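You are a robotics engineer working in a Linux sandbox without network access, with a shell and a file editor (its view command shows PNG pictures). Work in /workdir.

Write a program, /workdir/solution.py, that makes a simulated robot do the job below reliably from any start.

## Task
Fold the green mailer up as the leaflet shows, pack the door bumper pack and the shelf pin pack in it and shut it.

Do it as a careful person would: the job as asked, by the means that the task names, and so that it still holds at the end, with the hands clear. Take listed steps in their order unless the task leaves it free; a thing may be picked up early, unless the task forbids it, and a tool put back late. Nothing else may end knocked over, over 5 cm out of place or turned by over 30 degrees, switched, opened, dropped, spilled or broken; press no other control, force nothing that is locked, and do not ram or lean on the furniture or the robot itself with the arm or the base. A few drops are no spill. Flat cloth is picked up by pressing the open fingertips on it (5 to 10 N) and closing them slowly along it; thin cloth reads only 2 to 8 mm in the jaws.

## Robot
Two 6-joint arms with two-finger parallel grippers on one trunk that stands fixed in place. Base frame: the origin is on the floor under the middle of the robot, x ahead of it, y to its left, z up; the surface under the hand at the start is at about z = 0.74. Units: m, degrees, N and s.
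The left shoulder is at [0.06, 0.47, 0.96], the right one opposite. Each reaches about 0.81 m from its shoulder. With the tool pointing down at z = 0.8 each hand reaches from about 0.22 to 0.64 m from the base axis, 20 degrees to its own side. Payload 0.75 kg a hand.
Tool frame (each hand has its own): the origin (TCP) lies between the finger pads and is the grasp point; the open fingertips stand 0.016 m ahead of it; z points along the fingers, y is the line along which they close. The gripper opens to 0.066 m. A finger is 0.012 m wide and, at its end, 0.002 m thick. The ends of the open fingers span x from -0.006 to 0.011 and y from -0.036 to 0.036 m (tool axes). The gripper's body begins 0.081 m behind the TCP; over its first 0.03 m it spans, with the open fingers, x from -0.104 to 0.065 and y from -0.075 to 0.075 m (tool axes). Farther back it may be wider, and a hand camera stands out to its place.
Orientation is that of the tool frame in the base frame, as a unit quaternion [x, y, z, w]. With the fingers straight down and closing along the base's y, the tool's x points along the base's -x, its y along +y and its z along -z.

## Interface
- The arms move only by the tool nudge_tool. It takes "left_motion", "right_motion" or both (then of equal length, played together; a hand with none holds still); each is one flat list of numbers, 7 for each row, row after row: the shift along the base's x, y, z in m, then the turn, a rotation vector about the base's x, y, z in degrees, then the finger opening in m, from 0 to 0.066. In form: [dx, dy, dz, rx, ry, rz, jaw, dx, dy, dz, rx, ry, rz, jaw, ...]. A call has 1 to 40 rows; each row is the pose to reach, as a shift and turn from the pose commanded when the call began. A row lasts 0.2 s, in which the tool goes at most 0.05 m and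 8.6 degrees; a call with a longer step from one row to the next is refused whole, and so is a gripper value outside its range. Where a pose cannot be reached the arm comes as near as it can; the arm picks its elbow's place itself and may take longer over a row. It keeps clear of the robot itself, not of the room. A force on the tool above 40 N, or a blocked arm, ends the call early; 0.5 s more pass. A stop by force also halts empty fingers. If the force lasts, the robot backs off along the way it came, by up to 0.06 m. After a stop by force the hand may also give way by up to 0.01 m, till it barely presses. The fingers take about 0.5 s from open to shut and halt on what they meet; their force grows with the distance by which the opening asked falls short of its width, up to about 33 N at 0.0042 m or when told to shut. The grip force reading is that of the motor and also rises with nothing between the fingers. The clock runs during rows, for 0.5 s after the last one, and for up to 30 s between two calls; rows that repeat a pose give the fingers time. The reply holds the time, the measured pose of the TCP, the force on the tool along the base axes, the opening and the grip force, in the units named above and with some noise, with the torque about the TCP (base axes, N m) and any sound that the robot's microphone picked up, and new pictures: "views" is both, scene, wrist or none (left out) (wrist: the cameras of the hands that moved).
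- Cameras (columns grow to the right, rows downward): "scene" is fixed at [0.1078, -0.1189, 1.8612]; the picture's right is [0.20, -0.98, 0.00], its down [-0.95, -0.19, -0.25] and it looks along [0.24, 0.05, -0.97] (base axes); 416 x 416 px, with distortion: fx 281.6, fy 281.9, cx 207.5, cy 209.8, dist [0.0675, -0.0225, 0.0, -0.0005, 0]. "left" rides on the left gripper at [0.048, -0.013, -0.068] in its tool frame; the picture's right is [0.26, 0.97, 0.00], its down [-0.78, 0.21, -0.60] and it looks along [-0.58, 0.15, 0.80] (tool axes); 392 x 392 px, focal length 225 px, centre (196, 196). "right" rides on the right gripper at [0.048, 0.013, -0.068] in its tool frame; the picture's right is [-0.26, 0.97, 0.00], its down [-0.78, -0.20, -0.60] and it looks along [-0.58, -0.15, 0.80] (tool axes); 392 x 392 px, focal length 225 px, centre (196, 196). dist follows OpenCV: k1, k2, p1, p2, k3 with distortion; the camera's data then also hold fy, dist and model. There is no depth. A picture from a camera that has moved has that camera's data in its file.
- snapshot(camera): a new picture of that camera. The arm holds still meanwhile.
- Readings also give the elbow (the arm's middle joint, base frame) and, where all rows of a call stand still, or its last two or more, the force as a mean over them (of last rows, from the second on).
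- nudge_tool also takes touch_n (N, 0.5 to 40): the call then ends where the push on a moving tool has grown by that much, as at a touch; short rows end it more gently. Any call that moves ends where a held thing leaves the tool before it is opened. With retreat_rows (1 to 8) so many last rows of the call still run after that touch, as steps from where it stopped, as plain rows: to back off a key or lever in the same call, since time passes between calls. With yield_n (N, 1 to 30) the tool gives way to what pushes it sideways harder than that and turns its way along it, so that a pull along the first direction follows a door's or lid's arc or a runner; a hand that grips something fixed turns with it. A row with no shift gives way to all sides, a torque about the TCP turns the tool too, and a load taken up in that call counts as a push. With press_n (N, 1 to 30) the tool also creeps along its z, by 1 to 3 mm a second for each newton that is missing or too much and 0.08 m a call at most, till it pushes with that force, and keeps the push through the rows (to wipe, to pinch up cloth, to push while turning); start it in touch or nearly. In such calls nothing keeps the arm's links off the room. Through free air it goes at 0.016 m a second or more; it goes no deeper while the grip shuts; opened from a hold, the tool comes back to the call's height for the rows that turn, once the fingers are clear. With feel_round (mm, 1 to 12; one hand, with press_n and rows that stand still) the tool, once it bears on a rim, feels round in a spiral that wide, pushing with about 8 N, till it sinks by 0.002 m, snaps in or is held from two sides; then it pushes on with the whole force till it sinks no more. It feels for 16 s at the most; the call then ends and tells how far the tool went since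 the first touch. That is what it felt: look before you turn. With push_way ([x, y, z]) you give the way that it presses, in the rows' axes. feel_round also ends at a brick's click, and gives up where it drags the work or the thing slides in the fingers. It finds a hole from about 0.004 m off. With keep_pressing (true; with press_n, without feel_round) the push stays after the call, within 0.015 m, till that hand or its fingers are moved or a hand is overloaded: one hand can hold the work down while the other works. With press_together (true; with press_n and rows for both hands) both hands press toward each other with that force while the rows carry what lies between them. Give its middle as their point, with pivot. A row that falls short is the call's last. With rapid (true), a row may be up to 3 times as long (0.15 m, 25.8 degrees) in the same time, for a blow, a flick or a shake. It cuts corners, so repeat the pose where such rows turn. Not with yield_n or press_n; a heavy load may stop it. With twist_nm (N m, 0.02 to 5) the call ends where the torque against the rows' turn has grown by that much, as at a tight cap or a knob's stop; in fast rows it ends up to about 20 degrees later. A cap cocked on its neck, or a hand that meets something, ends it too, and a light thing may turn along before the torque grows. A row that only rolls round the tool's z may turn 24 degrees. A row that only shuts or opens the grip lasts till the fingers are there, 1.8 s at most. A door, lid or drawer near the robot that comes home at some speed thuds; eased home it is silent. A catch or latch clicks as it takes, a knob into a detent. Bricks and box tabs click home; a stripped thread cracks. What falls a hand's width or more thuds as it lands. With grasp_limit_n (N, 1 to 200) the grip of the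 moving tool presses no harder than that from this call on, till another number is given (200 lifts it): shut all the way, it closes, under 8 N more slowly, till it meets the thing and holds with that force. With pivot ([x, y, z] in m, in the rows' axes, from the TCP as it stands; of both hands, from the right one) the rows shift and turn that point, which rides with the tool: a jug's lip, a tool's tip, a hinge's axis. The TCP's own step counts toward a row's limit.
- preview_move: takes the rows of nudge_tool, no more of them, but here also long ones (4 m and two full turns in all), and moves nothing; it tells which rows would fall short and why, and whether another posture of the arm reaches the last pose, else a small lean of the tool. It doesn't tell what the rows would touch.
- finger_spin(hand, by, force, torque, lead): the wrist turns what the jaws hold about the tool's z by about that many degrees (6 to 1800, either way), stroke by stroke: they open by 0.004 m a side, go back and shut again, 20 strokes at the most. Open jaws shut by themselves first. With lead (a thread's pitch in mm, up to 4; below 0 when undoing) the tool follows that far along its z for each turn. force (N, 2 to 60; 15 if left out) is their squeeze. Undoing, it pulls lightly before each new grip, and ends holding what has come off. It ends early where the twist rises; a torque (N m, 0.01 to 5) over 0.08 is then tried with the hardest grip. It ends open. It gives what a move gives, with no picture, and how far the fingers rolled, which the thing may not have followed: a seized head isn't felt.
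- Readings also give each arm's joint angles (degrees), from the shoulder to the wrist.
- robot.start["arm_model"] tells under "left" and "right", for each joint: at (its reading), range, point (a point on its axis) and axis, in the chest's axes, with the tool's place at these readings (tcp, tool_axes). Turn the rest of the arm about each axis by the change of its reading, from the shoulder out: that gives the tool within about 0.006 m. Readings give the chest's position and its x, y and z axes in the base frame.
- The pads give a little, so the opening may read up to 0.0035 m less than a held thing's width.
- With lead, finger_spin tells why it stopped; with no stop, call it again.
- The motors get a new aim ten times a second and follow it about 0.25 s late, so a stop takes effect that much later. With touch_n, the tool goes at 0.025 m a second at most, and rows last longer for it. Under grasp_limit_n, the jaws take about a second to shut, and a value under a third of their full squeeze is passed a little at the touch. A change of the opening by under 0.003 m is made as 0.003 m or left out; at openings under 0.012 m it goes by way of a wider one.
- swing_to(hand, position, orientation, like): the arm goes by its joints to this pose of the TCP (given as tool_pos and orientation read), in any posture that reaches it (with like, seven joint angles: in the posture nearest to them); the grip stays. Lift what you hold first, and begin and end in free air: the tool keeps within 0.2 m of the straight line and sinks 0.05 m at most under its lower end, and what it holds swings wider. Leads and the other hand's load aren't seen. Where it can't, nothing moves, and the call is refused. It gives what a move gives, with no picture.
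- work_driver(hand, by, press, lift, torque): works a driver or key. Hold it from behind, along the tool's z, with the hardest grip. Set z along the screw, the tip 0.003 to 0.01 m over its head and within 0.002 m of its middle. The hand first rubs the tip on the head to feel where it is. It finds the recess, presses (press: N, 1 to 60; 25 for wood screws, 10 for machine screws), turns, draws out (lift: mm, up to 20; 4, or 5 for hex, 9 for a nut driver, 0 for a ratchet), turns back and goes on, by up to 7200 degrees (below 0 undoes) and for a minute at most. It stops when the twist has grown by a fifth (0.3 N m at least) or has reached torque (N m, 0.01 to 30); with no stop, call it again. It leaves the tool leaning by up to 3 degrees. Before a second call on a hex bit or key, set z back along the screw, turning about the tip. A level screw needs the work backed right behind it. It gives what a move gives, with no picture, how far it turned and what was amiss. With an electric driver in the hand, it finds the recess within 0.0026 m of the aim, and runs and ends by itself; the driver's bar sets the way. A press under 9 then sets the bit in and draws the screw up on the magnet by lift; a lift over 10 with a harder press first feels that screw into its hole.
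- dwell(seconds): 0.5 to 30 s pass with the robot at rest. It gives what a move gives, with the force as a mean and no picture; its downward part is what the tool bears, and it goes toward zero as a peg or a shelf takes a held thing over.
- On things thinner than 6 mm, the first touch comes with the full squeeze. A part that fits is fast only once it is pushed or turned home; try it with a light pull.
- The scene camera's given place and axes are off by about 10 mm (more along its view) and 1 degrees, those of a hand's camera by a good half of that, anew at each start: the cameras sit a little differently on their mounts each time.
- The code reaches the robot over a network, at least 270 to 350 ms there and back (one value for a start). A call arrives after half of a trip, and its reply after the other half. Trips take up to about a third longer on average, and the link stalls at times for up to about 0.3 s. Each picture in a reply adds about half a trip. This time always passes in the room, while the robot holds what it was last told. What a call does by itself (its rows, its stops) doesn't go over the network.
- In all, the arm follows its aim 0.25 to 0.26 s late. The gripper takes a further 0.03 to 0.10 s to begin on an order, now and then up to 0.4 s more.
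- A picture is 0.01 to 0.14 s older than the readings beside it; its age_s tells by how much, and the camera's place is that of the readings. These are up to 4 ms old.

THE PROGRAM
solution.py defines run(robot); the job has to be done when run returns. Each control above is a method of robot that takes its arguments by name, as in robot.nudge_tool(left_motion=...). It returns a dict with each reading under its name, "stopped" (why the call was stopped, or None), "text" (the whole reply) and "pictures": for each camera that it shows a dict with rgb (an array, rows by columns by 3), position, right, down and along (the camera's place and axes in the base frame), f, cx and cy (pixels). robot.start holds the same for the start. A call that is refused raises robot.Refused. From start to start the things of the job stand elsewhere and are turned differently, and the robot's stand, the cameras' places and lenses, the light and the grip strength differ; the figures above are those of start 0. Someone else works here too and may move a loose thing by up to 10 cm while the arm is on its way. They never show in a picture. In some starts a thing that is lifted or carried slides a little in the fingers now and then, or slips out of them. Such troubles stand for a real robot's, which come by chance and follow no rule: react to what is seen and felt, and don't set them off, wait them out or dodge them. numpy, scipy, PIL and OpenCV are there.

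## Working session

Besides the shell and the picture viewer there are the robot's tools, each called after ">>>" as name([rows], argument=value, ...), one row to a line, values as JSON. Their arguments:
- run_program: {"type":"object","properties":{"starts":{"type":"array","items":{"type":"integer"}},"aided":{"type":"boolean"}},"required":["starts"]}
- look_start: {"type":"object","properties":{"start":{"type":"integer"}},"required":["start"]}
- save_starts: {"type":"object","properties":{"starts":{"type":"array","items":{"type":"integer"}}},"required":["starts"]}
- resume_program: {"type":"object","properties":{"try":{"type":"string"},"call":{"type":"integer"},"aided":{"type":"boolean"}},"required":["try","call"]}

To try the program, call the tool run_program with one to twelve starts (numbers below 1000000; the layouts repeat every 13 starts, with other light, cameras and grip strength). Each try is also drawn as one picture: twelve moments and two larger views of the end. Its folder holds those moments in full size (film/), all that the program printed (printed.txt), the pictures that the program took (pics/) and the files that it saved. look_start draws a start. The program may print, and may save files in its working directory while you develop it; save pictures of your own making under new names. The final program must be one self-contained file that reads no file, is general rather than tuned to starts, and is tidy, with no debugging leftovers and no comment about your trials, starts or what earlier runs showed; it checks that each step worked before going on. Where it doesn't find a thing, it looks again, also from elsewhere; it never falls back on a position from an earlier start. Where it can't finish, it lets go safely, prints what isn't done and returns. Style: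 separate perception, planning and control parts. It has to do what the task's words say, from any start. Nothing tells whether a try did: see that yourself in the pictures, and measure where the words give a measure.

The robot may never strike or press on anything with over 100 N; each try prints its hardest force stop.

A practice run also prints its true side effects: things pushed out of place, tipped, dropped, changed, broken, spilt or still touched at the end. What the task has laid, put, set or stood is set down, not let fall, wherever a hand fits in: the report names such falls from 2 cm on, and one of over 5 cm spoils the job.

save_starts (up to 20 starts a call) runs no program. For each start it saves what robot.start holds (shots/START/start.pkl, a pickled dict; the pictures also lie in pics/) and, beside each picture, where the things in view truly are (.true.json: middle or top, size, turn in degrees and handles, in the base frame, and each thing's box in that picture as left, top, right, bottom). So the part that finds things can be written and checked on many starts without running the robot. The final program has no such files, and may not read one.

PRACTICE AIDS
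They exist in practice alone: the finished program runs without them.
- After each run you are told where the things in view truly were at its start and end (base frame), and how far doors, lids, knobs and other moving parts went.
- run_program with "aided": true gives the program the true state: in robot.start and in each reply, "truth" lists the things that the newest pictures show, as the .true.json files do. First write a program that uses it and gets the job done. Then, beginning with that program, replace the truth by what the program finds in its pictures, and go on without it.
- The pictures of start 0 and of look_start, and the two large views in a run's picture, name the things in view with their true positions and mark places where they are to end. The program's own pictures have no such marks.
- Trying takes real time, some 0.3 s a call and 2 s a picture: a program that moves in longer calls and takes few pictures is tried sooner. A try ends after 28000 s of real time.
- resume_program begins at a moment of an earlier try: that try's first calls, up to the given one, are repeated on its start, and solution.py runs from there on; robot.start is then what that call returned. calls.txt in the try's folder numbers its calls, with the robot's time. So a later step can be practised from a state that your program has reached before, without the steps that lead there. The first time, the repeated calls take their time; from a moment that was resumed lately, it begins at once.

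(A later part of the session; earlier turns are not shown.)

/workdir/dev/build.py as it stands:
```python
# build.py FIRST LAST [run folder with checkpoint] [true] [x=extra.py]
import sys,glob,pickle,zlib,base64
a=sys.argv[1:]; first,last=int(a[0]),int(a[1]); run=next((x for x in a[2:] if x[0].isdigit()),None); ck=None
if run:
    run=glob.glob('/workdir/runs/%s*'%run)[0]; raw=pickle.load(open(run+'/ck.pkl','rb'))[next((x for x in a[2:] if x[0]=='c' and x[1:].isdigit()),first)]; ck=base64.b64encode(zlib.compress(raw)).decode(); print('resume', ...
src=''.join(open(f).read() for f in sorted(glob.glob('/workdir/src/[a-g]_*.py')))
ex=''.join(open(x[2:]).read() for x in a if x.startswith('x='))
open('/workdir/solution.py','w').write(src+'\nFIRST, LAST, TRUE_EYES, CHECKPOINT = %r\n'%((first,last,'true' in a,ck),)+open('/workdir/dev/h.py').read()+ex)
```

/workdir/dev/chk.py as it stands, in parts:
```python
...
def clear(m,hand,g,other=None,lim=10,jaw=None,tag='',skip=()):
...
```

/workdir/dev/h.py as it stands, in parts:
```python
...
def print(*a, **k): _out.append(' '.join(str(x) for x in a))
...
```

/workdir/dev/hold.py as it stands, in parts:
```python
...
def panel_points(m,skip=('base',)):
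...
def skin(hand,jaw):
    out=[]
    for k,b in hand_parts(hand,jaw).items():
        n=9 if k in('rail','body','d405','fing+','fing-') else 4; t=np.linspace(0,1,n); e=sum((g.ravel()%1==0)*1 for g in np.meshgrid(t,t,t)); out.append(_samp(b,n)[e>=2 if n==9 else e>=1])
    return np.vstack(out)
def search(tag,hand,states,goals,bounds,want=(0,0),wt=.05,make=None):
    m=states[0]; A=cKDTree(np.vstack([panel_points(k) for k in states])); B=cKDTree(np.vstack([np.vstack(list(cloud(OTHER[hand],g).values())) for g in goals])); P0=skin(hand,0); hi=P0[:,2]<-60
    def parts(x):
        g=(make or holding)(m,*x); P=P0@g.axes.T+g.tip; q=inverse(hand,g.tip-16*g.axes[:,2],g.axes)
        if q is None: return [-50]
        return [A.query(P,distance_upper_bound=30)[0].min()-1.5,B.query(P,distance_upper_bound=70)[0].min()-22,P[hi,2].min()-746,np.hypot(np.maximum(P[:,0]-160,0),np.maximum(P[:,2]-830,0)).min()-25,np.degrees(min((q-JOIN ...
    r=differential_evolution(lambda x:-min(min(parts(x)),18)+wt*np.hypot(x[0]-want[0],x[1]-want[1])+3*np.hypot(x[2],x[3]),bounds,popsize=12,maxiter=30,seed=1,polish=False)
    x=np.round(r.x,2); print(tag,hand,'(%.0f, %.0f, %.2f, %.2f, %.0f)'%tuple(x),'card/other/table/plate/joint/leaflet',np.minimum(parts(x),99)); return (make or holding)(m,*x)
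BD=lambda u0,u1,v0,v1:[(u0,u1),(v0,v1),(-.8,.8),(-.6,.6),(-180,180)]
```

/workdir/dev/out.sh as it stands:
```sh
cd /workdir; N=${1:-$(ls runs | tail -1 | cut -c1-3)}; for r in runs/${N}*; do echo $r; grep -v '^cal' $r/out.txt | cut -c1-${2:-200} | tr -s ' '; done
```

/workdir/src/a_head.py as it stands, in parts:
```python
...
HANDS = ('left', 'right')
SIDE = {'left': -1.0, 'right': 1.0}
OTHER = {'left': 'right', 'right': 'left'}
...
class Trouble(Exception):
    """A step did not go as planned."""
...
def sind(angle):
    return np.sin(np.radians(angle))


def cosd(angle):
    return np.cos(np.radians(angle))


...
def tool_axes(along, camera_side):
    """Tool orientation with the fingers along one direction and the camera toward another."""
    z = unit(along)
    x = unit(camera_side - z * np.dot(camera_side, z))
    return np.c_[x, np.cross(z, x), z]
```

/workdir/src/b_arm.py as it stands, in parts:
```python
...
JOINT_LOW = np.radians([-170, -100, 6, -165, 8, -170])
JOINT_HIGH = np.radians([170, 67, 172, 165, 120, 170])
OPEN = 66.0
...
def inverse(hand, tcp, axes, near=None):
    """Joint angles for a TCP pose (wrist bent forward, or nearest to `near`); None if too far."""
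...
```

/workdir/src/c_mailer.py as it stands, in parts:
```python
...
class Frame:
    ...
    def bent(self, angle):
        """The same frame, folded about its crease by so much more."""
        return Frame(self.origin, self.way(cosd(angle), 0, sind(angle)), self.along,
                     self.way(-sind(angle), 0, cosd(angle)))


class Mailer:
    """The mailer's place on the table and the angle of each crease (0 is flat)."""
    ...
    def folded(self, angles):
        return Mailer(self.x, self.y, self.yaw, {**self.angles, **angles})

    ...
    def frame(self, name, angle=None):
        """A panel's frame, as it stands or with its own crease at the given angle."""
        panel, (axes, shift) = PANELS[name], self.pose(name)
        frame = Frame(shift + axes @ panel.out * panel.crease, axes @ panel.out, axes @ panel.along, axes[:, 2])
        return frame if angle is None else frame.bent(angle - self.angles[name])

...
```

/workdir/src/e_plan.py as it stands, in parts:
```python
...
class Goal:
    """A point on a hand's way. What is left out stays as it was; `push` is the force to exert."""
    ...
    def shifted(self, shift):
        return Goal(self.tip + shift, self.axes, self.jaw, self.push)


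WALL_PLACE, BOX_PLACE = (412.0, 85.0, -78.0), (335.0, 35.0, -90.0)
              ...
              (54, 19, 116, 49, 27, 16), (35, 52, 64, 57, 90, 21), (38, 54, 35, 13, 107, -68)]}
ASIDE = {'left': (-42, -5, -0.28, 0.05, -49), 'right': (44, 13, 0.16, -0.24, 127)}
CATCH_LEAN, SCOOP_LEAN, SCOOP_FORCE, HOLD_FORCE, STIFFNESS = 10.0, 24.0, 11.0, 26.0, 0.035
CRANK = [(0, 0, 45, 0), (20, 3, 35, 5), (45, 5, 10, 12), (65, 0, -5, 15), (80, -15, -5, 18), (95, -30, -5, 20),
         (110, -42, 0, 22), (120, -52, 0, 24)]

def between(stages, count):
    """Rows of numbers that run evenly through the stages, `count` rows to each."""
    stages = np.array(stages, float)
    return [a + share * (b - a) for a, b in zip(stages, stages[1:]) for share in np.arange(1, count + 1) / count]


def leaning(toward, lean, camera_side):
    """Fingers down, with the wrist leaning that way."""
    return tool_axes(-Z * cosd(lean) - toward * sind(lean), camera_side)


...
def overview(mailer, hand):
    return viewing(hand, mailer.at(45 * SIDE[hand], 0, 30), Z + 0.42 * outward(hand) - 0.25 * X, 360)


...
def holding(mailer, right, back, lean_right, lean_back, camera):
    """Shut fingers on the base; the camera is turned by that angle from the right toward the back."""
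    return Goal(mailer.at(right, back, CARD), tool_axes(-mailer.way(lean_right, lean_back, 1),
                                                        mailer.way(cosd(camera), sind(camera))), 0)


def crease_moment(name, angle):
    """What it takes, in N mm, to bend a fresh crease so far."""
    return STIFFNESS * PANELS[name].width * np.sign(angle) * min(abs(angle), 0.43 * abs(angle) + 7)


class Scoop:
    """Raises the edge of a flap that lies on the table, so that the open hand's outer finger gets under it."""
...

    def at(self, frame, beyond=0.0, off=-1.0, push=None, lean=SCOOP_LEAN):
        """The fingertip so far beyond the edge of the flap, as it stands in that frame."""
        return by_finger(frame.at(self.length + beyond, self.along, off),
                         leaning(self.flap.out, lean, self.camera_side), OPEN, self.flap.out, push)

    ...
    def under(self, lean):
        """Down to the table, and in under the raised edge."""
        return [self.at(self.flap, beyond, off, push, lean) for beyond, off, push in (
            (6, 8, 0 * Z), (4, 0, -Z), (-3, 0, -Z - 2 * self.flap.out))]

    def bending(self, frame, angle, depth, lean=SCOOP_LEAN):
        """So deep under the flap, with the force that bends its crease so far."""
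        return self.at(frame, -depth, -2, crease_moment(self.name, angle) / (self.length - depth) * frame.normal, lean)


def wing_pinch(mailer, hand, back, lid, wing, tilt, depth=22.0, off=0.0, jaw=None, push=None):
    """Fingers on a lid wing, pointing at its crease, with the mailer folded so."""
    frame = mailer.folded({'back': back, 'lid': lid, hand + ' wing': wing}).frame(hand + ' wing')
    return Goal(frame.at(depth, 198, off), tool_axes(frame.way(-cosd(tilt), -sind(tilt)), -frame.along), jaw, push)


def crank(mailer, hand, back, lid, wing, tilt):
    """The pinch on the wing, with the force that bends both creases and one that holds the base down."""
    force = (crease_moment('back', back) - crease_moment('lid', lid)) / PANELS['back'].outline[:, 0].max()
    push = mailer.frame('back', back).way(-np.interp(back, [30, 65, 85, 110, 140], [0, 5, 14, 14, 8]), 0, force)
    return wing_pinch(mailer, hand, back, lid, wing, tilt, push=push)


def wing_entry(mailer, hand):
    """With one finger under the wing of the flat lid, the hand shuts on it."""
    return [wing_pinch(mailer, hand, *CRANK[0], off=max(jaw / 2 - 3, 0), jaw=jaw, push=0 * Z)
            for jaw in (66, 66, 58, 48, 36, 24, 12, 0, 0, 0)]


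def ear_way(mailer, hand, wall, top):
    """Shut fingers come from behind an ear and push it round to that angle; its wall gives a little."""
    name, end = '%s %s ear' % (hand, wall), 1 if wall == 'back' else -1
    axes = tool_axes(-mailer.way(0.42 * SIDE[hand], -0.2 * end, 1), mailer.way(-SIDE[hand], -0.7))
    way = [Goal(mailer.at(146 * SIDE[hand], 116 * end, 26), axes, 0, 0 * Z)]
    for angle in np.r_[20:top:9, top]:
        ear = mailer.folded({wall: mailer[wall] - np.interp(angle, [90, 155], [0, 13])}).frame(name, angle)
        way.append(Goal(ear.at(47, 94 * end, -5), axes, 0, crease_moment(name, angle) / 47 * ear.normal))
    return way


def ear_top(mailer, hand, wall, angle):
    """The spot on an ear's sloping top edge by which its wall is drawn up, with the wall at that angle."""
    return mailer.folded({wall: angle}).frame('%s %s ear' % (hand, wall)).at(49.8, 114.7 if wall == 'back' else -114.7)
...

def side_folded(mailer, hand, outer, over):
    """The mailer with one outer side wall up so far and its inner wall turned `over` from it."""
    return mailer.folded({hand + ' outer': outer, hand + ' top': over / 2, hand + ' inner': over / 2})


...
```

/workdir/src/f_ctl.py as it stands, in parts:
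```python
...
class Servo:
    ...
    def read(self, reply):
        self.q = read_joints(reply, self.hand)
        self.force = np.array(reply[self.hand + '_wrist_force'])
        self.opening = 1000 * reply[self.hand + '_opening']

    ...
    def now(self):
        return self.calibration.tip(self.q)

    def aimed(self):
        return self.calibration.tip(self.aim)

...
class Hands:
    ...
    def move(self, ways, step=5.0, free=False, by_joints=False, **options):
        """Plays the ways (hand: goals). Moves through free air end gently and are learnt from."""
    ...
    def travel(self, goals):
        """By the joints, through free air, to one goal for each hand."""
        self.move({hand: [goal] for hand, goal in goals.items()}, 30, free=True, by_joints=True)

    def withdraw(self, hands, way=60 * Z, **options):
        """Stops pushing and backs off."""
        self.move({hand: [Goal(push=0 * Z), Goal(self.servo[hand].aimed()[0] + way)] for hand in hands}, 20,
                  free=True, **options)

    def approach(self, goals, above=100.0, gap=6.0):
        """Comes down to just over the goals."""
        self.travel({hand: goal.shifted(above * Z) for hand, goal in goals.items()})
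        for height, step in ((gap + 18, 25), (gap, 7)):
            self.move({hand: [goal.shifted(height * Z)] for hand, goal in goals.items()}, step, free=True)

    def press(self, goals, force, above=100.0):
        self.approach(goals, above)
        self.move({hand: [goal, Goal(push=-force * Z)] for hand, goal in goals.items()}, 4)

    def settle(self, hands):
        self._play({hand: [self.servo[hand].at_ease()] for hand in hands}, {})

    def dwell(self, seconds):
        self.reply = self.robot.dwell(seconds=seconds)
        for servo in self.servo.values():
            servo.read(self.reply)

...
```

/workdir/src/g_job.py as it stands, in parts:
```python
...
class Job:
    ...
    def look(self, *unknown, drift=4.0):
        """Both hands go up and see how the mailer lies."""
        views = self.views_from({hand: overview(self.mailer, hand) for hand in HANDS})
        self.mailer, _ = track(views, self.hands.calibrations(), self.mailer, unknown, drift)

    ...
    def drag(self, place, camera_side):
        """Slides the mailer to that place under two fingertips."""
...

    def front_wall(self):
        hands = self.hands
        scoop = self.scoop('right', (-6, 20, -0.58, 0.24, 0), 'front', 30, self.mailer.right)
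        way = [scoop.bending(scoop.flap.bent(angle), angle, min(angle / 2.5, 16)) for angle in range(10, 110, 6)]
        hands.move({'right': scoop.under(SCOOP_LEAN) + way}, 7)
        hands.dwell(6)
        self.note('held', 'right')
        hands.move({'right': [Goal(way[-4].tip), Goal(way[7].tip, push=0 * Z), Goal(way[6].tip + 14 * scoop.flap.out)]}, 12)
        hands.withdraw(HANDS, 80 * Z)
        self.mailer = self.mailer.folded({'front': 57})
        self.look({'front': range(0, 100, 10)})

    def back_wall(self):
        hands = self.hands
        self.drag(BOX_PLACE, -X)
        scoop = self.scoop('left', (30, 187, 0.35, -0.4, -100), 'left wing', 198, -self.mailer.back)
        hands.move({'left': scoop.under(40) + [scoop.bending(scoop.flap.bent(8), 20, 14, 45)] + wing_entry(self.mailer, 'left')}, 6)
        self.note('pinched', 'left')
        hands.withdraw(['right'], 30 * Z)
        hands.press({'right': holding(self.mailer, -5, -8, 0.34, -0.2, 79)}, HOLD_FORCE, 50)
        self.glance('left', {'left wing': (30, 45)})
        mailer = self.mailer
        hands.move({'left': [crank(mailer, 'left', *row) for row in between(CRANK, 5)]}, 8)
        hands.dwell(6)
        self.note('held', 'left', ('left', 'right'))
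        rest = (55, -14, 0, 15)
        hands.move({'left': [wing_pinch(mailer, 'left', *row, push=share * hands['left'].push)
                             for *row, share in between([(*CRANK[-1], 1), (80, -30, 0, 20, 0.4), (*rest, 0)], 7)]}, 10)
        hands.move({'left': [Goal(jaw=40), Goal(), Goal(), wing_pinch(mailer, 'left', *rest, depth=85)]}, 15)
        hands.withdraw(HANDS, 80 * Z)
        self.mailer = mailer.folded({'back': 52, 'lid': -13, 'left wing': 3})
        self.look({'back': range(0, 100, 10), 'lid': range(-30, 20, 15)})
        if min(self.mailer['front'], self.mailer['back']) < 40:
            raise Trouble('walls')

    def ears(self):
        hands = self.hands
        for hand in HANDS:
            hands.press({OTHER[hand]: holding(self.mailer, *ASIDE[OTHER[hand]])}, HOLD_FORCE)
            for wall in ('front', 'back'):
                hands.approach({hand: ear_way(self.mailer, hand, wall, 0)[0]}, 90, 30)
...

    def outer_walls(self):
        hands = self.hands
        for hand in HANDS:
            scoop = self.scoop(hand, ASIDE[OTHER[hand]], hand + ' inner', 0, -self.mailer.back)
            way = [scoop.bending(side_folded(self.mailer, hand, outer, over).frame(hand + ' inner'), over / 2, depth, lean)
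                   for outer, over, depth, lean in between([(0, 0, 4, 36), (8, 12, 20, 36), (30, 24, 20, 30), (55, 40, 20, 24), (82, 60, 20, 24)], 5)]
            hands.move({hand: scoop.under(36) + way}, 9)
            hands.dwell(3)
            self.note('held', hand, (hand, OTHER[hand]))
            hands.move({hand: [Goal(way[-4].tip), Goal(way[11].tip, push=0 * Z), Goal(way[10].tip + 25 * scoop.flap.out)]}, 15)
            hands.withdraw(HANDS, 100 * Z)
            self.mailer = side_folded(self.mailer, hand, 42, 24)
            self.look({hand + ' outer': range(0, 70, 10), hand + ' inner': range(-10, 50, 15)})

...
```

View /workdir/v/m.png

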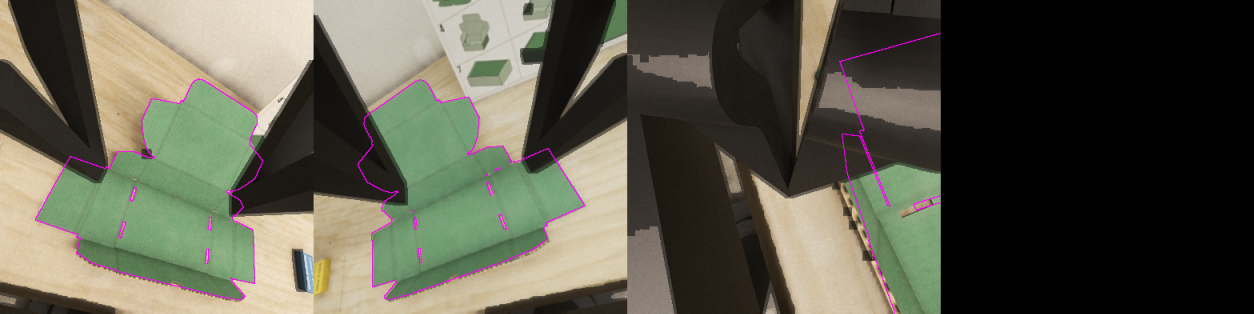

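```bash
cd /workdir
python3 - <<'E'
p='src/e_plan.py'; s=open(p).read()
s=s.replace('''(80, -15, -5, 18), (95, -30, -5, 20),
         (110, -42, 0, 22), (120, -52, 0, 24)]''','''(80, -12, -5, 18), (95, -22, -5, 20),
         (108, -30, 0, 22), (118, -36, 0, 24)]''')
s=s.replace("def at(self, frame, beyond=0.0, off=-1.0, push=None, lean=SCOOP_LEAN):","def at(self, frame, beyond=0.0, off=-1.0, push=None, lean=SCOOP_LEAN, jaw=OPEN):")
s=s.replace("leaning(self.flap.out, lean, self.camera_side), OPEN, self.flap.out, push)","leaning(self.flap.out, lean, self.camera_side), jaw, self.flap.out, push)")
s=s.replace("def bending(self, frame, angle, depth, lean=SCOOP_LEAN):","def bending(self, frame, angle, depth, lean=SCOOP_LEAN, jaw=OPEN):")
s=s.replace("(self.length - depth) * frame.normal, lean)","(self.length - depth) * frame.normal, lean, jaw)")
s=s.replace("tilt, depth=22.0, off","tilt, depth=13.0, off")
s=s.replace('''    push = mailer.frame('back', back).way(-np.interp(back, [30, 65, 85, 110, 140], [0, 5, 14, 14, 8]), 0, force)
    return wing_pinch(mailer, hand, back, lid, wing, tilt, push=push)''','''    push = mailer.frame('back', back).way(-np.interp(back, [30, 65, 85, 118, 135, 155], [0, 5, 14, 16, 10, 5.5]), 0, force)
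    return wing_pinch(mailer, hand, back, lid, wing, tilt, push=push + 0.1 * SIDE[hand] * min(push[2], 0) * mailer.right)''')
open(p,'w').write(s)
p='src/f_ctl.py'; s=open(p).read()
s=s.replace('''    def settle(self, hands):''','''    def insist(self, hand, times=2):
        """Where the card resists more or less than was reckoned, moves the aim on by what the hand falls short."""
        servo = self.servo[hand]
        goal = servo.aimed()[0]
        for _ in range(times):
            self.move({hand: [Goal(servo.aimed()[0] + 0.8 * (goal - servo.now()[0]))] + [Goal()] * 5})

    def settle(self, hands):''')
open(p,'w').write(s)
p='src/g_job.py'; s=open(p).read()
a=s.index("    def front_wall"); b=s.index("    def outer_walls")
s=s[:a]+'''    def front_wall(self):
        hands = self.hands
        scoop = self.scoop('right', (-6, 20, -0.58, 0.24, 0), 'front', 30, self.mailer.right)
        way = [scoop.bending(scoop.flap.bent(angle), angle, min(angle / 2.5, 16), jaw=np.interp(angle, [70, 110], [OPEN, 32]))
               for angle in range(10, 153, 7)]
        hands.move({'right': scoop.under(SCOOP_LEAN) + way}, 7)
        hands.insist('right')
        hands.dwell(5)
        self.note('held', 'right')
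        hands.move({'right': [Goal(way[-4].tip), Goal(way[12].tip, push=0 * Z), Goal(way[12].tip + 12 * scoop.flap.out)]}, 10)
        hands.withdraw(HANDS, 80 * Z)
        self.mailer = self.mailer.folded({'front': 88})
        self.look({'front': range(0, 100, 10)})

    def back_wall(self):
        hands = self.hands
        self.drag(BOX_PLACE, -X)
        scoop = self.scoop('left', (30, 187, 0.35, -0.4, -100), 'left wing', 198, -self.mailer.back)
        hands.move({'left': scoop.under(40) + [scoop.bending(scoop.flap.bent(8), 20, 14, 45)] + wing_entry(self.mailer, 'left')}, 6)
        self.note('pinched', 'left')
        hands.withdraw(['right'], 30 * Z)
        hands.press({'right': holding(self.mailer, *CRANK_HOLD)}, HOLD_FORCE, 75)
        mailer = self.mailer
        hands.move({'left': [crank(mailer, 'left', *row) for row in between(CRANK, 5)]}, 8)
        hands.insist('left', 1)
        self.note('118', 'left', ('left', 'right'))
        hands.withdraw(['right'], mailer.way(30, -20, 110))
        hands.travel({'right': overview(mailer, 'right').shifted(mailer.way(70, -30))})
        self.note('alone', 'left', ('left', 'right'))
        hands.move({'left': [crank(mailer, 'left', *row) for row in between([CRANK[-1], (153, -64, 0, 24)], 9)]}, 8)
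        hands.insist('left')
        hands.dwell(5)
        self.note('held', 'left', ('left', 'right'))
        rest = (88, -33, 0, 20)
        hands.move({'left': [wing_pinch(mailer, 'left', *row, push=share * hands['left'].push)
                             for *row, share in between([(153, -64, 0, 24, 1), (125, -48, 0, 24, 0.6), (*rest, 0)], 7)]}, 10)
        self.note('rest', 'left', ('left', 'right'))
        hands.move({'left': [Goal(jaw=40), Goal(), Goal(), wing_pinch(mailer, 'left', *rest, depth=85)]}, 15)
        hands.withdraw(['left'], 80 * Z)
        self.mailer = mailer.folded({'back': 88, 'lid': -33, 'left wing': 3})
        self.look({'back': range(0, 100, 10), 'lid': range(-45, 20, 15)}, drift=10)
        if min(self.mailer['front'], self.mailer['back']) < 80:
            raise Trouble('walls')

    def ears(self):
        hands = self.hands
        for hand in HANDS:
            hands.press({OTHER[hand]: holding(self.mailer, *ASIDE[OTHER[hand]])}, HOLD_FORCE)
            for wall in ('front', 'back'):
                way = ear_way(self.mailer, hand, wall, 155)
                hands.approach({hand: way[0]}, 90)
                hands.move({hand: way}, 9)
                hands.dwell(6)
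                self.note('held', hand, (hand, OTHER[hand]))
                hands.move({hand: [Goal(goal.tip, push=0 * Z) for goal in way[-3:7:-2]]}, 15)
                hands.withdraw([hand], 70 * Z)
                self.mailer = self.mailer.folded({'%s %s ear' % (hand, wall): 88})
            hands.withdraw([OTHER[hand]], 90 * Z)
            self.look(*({'%s %s ear' % (hand, wall): range(0, 120, 12)} for wall in ('front', 'back')))

'''+s[b:]
open(p,'w').write(s)
E
cat > /tmp/s.py <<'E'
exec(open('dev/hold.py').read())
m=Mailer(338,37,-89,{'front':89})
rows=between(CRANK,2)
st=[m.folded({'back':b,'lid':l,'left wing':w}) for b,l,w,t in rows]+[m.folded({'back':121,'lid':-34})]
gs=[wing_pinch(m,'left',*r,jaw=0) for r in rows]
search('crank','right',st,gs,BD(-60,60,-45,20),(-30,0),.03)
for r in ((118,-36,0,24),(135,-50,0,24),(155,-66,0,24),(88,-33,0,20)): clear(m.folded({'back':r[0],'lid':r[1]}),'left',wing_pinch(m,'left',*r,jaw=0),tag=str(r),skip=('left wing',))
m=Mailer(412,85,-78); sc=Scoop(m,'front',30,m.right); A=range(10,156,12)
gs=[sc.bending(sc.flap.bent(a),a,min(a/2.5,16),jaw=np.interp(a,[70,110],[OPEN,32])) for a in A]
search('front','left',[m.folded({'front':a}) for a in A],gs,BD(-40,40,0,55),(30,20),.08)
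clear(m.folded({'front':153}),'left',holding(m,-6,20,-0.58,0.24,0),gs[-1],tag='old')
E
python3 /tmp/s.py
```

```text
crank right (-14, 7, 0.09, -0.37, 54) card/other/table/plate/joint/leaflet [ 7.7 27.1 41.2 23.1  8.3 99. ]
(118, -36, 0, 24) l r354  [  22   26  120   91   60 -134] 
(135, -50, 0, 24) l r333  [  23   26  125   96   59 -142] 
(155, -66, 0, 24) l r313  [  25   27  129  103   58 -153] 
(88, -33, 0, 20) l r441  [  16   41   98   83   74 -100] 
front left (-21, 28, -0.73, 0.27, -14) card/other/table/plate/joint/leaflet [18.3 18.3 19.6 99.  18.8 99. ]
old l r472  [ 34  45  89  46  43 106] rail/OTHER 13
```

```bash
cd /workdir; python3 - <<'E'
p='src/e_plan.py'; s=open(p).read()
s=s.replace("ASIDE = {","FRONT_HOLD, LID_HOLD, CRANK_HOLD = (-21, 28, -0.73, 0.27, -14), (30, 187, 0.35, -0.4, -100), (-14, 7, 0.09, -0.37, 54)\nASIDE = {",1)
open(p,'w').write(s)
p='src/g_job.py'; s=open(p).read()
s=s.replace("(-6, 20, -0.58, 0.24, 0)","FRONT_HOLD").replace("(30, 187, 0.35, -0.4, -100)","LID_HOLD")
open(p,'w').write(s)
E
python3 dev/build.py 3 6 022; python3 dev/dry.py 4
```

```text
resume 022_start4 call 73
== step 3 fold the front wall call 73 t 0
   8 front_wall hands.move({'right': scoop.under(SCOOP_LEAN) + way :: r.tip/front -1
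== step 4 fold the back wall call 90 t 52
   18 back_wall>drag hands.move(ways, 15) :: l.fing/front 3 r.fing/rfe -1 l.tip/front -1 l.carr/lfe 3
   19 back_wall>drag hands.move({hand: [way[-1].shifted(-hands[hand].mi :: l.fing/front -1 l.carr/lfe 0
   20 back_wall>drag hands.withdraw(HANDS, 100 * Z) :: l.fing/front -1 l.carr/lfe 0 l.tip/front -1
   29 back_wall hands.move({'left': scoop.under(40) + [scoop.bendi :: l.tip/lw -1 l.fing/lw -1
   30 back_wall hands.withdraw(['right'], 30 * Z) :: l.tip/lw 2
   34 back_wall hands.press({'right': holding(self.mailer, *CRANK_ :: l.tip/lw 2 r.rail/front 8
   35 back_wall hands.move({'left': [crank(mailer, 'left', *row) f :: r.rail/front 8
== step 5 fold the ears in call 130 t 177
   56 ears hands.move({hand: way}, 9) :: l/PLATE 23 l.tip/lfe -1
   59 ears hands.approach({hand: way[0]}, 90) :: l.tip/lw -1 l.fing/lw -1
   60 ears hands.approach({hand: way[0]}, 90) :: l.fing/lw -1 l.carr/lw 0
   61 ears hands.approach({hand: way[0]}, 90) :: l.carr/lw 6 l.cam/lw 2
   62 ears hands.move({hand: way}, 9) :: l.cam/lw -1 l.rail/lw 0 l.tip/lbe -1 l.fing/back 3 l.fing/lid 2
   69 ears hands.press({OTHER[hand]: holding(self.mailer, *AS :: l.d405/lw 4
   75 ears hands.move({hand: way}, 9) :: l.d405/lw -1 r/PLATE 23 r.tip/rfe -1
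   76 ears hands.move({hand: [Goal(goal.tip, push=0 * Z) for  :: l.d405/lw -1
   78 ears hands.approach({hand: way[0]}, 90) :: l.d405/lw -1 r.tip/rw -1 r.fing/rw -1
   79 ears hands.approach({hand: way[0]}, 90) :: l.d405/lw -1 r.fing/rw -1 r.carr/rw 1
   80 ears hands.approach({hand: way[0]}, 90) :: l.d405/lw -1 r.fing/rw -1 r.rail/rw 5 r.cam/rw 5
   81 ears hands.move({hand: way}, 9) :: l.d405/lw -1 r.cam/rw 1 r.rail/rw -0 r.tip/rbe -1 r.fing/back 3 r.fing/lid 2
   82 ears hands.move({hand: [Goal(goal.tip, push=0 * Z) for  :: l.d405/lw -1
== step 6 fold the outer side walls call 176 t 325
   94 outer_walls hands.move({hand: scoop.under(36) + way}, 9) :: l.tip/li -1
   101 outer_walls>scoop hands.press({OTHER[hand]: holding(self.mailer, *ho :: l.d405/lw 4
   107 outer_walls hands.move({hand: scoop.under(36) + way}, 9) :: l.d405/lw -1 r.tip/ri -1
   108 outer_walls hands.move({hand: scoop.under(36) + way}, 9) :: l.d405/lw -1
== end call 210 t 425
dry 111 calls 425 s
```

```bash
cd /workdir; python3 dev/build.py 3 4 022
```

```text
resume 022_start4 call 73
```

>>> resume_program(try="022_start4", call=73, aided=true)

```text
start 4: the program ran to its end; ended at 426 s after 89 calls; force stops 0; side effects: none; picture: runs/034_start4/film.png
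truly, at the start (base frame, m): green mailer middle [0.334, 0.038, 0.741], turned -94.0 degrees; door bumper pack middle [0.454, -0.21, 0.749], turned 110.0 degrees; green mailer inside top [0.338, 0.038, 0.743], turned -94.0 degrees; shelf pin pack middle [0.48, 0.357, 0.749], turned -172.0 degrees; green mailer right outer wall middle [0.323, -0.097, 0.741], turned to 0.0 degrees (shut 90.0, open 0.0); green mailer right wall top middle [0.321, -0.131, 0.741], turned to 0.0 degrees (shut 90.0, open 0.0); green mailer right back ear middle [0.418, -0.098, 0.741], turned to 0.0 degrees (shut 90.0, open 0.0); green mailer right inner wall middle [0.318, -0.166, 0.741], turned to 0.0 degrees (shut 90.0, open 0.0); green mailer right front ear middle [0.23, -0.083, 0.741], turned to -0.0 degrees (shut 90.0, open 0.0); green mailer back wall middle [0.429, 0.031, 0.741], turned to -0.0 degrees (shut 90.0, open 0.0); green mailer front wall middle [0.239, 0.045, 0.741], turned to 0.0 degrees (shut 90.0, open 0.0); green mailer left wall top middle [0.347, 0.207, 0.741], turned to 0.0 degrees (shut 90.0, open 0.0); green mailer right lid wing middle [0.515, -0.092, 0.741], turned to 0.0 degrees (shut 90.0, open 0.0); green mailer left inner wall middle [0.349, 0.241, 0.741], turned to 0.0 degrees (shut 90.0, open 0.0); green mailer left outer wall middle [0.344, 0.173, 0.741], turned to 0.0 degrees (shut 90.0, open 0.0); green mailer lid middle [0.523, 0.023, 0.741], turned to -0.0 degrees (shut 90.0, open 0.0)
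truly, at the end (base frame, m): green mailer middle [0.355, 0.027, 0.741], turned -81.0 degrees; door bumper pack middle [0.358, -0.371, 0.749], turned 1.0 degrees; green mailer inside top [0.359, 0.028, 0.743], turned -81.0 degrees; shelf pin pack middle [0.332, 0.455, 0.749], turned -179.0 degrees; green mailer left lid wing middle [0.442, 0.157, 0.855], turned to 5.8 degrees (shut 90.0, open 0.0); green mailer right front ear middle [0.298, -0.109, 0.772], turned to -26.3 degrees (shut 90.0, open 0.0); green mailer right lid wing middle [0.479, -0.071, 0.853], turned to 0.1 degrees (shut 90.0, open 0.0); green mailer left front ear middle [0.261, 0.14, 0.772], turned to -26.3 degrees (shut 90.0, open 0.0); green mailer left back ear middle [0.419, 0.161, 0.771], turned to -37.8 degrees (shut 90.0, open 0.0); green mailer lid middle [0.46, 0.043, 0.852], turned to -38.1 degrees (shut 90.0, open 0.0); green mailer left wall top middle [0.33, 0.195, 0.742], turned to 0.1 degrees (shut 90.0, open 0.0); green mailer front wall middle [0.292, 0.018, 0.773], turned to 90.0 degrees (shut 90.0, open 0.0); green mailer tuck flap middle [0.518, 0.052, 0.921], turned to 0.0 degrees (shut 90.0, open 0.0); green mailer left inner wall middle [0.325, 0.229, 0.743], turned to 0.0 degrees (shut 90.0, open 0.0); green mailer left outer wall middle [0.335, 0.161, 0.742], turned to 0.5 degrees (shut 90.0, open 0.0); green mailer right outer wall middle [0.375, -0.106, 0.742], turned to 0.0 degrees (shut 90.0, open 0.0)
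truly, parts that move: green mailer right outer wall turns from 90 (shut) to 0 (open) degrees: 0 at the start, 0 to 0.1 on the way, 0 at the end; green mailer right wall top turns from 90 (shut) to 0 (open) degrees: 0 at the start, 0 to 0.1 on the way, 0.1 at the end; green mailer right back ear turns from 90 (shut) to 0 (open) degrees: 0 at the start, -71.4 to 0.1 on the way, -37.8 at the end; green mailer right inner wall turns from 90 (shut) to 0 (open) degrees: 0 at the start, 0 to 0 on the way, -0 at the end; green mailer right front ear turns from 90 (shut) to 0 (open) degrees: -0 at the start, -50.4 to -0 on the way, -26.3 at the end; green mailer back wall turns from 90 (shut) to 0 (open) degrees: -0 at the start, -0 to 160.1 on the way, 88 at the end; green mailer front wall turns from 90 (shut) to 0 (open) degrees: 0 at the start, 0 to 152.5 on the way, 90 at the end; green mailer left wall top turns from 90 (shut) to 0 (open) degrees: 0 at the start, 0 to 0.1 on the way, 0.1 at the end
```

```bash
cd /workdir; sh dev/out.sh
```

```text
runs/034_start4
== step 3 fold the front wall call 73 t 193
81 SEEN @413 86 -80.2 | err 0.5 -0.1 -0.3 
87 SEEN @413 86 -80.1 front=17 | err 0.4 -0.2 -0.2 
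92 held @413 86 -79.7 front=152 lfe=-50 rfe=-50 | miss [ 4.4 -1.3 -0.6] F [ 6.8 -9.3 7.6] op 31.5
97 SEEN @414 87 -79.9 front=89 | err 1.1 0.6 -0.0 lfe+26 rfe+26
== step 4 fold the back wall call 97 t 258
107 SEEN @358 47 -86.8 front=88 | err 1.0 0.8 -0.0 lfe+26 rfe+26
117 SEEN @341 36 -89.0 front=88 | err 1.1 0.8 -0.0 lfe+26 rfe+26
125 SEEN @340 37 -89.4 front=88 lw=-2 | err 0.4 2.4 -0.6 lfe+26 rfe+26
131 SEEN @340 37 -89.3 front=88 lw=29 | err 0.1 1.7 -0.5 lfe+26 rfe+26
133 pinched @340 35 -89.0 lw=45 | miss [-1.1 2.9 2.4] F [-1.2 -0.4 2.1] op 1.8
143 118 @340 35 -89.0 front=90 back=136 lid=-59 lfe=-26 lbe=-4 lw=-2 rbe=-4 | miss [-2.3 -2.3 -3.6] F [-7.1 -3.4 15.8] op 2.2
148 alone @342 33 -88.8 front=90 back=140 lid=-61 lfe=-26 lbe=-9 rbe=-9 | miss [-0.1 -6.1 -6.8] F [-3.2 -4. 13.3] op 2.0
154 held @343 33 -88.8 front=90 back=160 lid=-69 lfe=-26 lbe=-71 rbe=-71 | miss [ 5.1 -0.6 6. ] F [ 2.6 1.1 12.4] op 2.0
157 rest @358 23 -82.0 front=90 back=92 lid=-38 lfe=-26 lbe=-38 lw=-6 rbe=-38 | miss [-0.9 -1.1 -0.6] F [-0.9 -2.2 1.2] op 1.8
162 SEEN @359 24 -82.0 front=88 back=88 lid=-37 lw=7 | err 1.3 0.8 -0.2 lfe+26 lbe+38 rfe+26 rbe+38
== end call 162 t 424
```

```bash
cd /workdir
python3 - <<'E'
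p='src/e_plan.py'; s=open(p).read()
a=s.index("def ear_way"); b=s.index("def side_folded")
s=s[:a]+'''def ear_way(mailer, hand, wall, top):
    """Shut fingers come from outside, get behind an ear and push it round to that angle; its wall gives a little."""
    name, end, side = '%s %s ear' % (hand, wall), 1 if wall == 'back' else -1, SIDE[hand]
    first, (lean, last_lean, camera), way = min(mailer[name], 60) - 20, EAR_POSES[wall], []
    for angle in np.r_[first:top:9, top]:
        ear = mailer.folded({wall: mailer[wall] - np.interp(angle, [90, 155], [0, 9])}).frame(name, angle)
        up = mailer.way(side * np.interp(angle, [0, 155], [lean, last_lean]), -end * np.interp(angle, [20, 155], [0, 0.45]), 1)
        force = np.clip((angle - first - 20) / 30, 0, 1) * crease_moment(name, max(angle, 20)) / 47
        way.append(Goal(ear.at(47, 88 * end, -5), tool_axes(-up, mailer.way(side * cosd(camera), sind(camera))), 0, force * ear.normal))
    return [way[0].shifted(mailer.way(side * 45 * (wall == 'back')))] + way


'''+s[b:]
s=s.replace("ASIDE = {","EAR_POSES = {'front': (0.42, 0.42, -145), 'back': (1.1, 0.6, -145)}\nASIDE = {",1)
open(p,'w').write(s)
E
cat > /tmp/s.py <<'E'
exec(open('dev/hold.py').read())
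E={'left front ear':-26,'right front ear':-26,'left back ear':-38,'right back ear':-38}
m=Mailer(338,37,-89,{'front':90,'back':88,'lid':-36,**E})
def score(hand,wall,mm):
    name='%s %s ear'%(hand,wall); A=cKDTree(panel_points(mm,('base',name))); P0=skin(hand,0); hi=P0[:,2]<-20; o=[]
    for g in ear_way(mm,hand,wall,155)[::2]:
        P=P0@g.axes.T+g.tip; q=inverse(hand,g.tip-16*g.axes[:,2],g.axes)
        if q is None: return [-50]*4
        o.append([A.query(P[hi])[0].min()-1.5,np.hypot(np.maximum(P[:,0]-160,0),np.maximum(P[:,2]-830,0)).min()-20,np.degrees(min((q-JOINT_LOW).min(),(JOINT_HIGH-q).min(),(q[2]-.55))),np.maximum(P[:,1]+40,520+.5*(P[:,2]-740)-P[:,0]).min()])
    return np.min(o,0)
for wall,Ls in (('back',((1.1,.6),(.8,.6),(1.1,.9),(1.4,.9))),('front',((.42,.42),(.2,.4),(.6,.6)))):
  for L in Ls:
    o=[]
    for cam in range(-180,180,30):
        EAR_POSES[wall]=(*L,cam); o.append((np.min([score(h,wall,m.folded({h+' back ear':88} if wall=='front' else {})) for h in HANDS],0),cam))
    print(wall,L,*['%d:%s'%(c,s.round().astype(int)) for s,c in sorted(o,key=lambda x:-x[0].min())[:4]])
E
python3 /tmp/s.py
```

```text
back (1.1, 0.6) -180:[ 2 74 -4 28] -150:[13 84 -4 11] -120:[ 3 99 -4  8] -90:[ 3 91 -4  8]
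back (0.8, 0.6) -180:[-1 74 -4 35] -150:[ 2 82 -4 24] -120:[ 0 99 -4 15] -90:[ 1 90 -4 15]
back (1.1, 0.9) -150:[11 88  6 11] -60:[11 87  6 22] -30:[ 7 85  6 28] 90:[10 43  6 40]
back (1.4, 0.9) -180:[10 76  6 22] -60:[11 87  6 15] -30:[11 86  6 22] 60:[16 51  6 39]
front (0.42, 0.42) 0:[  4   0   8 146] -120:[ -1   7   8 117] -90:[ -1  -1   8 116] -30:[  1  -2   8 140]
front (0.2, 0.4) 0:[  5   8  17 146] -180:[  4   5  17 145] 90:[  3  20   4 157] 60:[  4   3  17 165]
front (0.6, 0.6) -120:[  0   8  10 114] -30:[  1  -3  10 139] -90:[ -1  -5  10 114] 0:[  4  -7  10 144]
```

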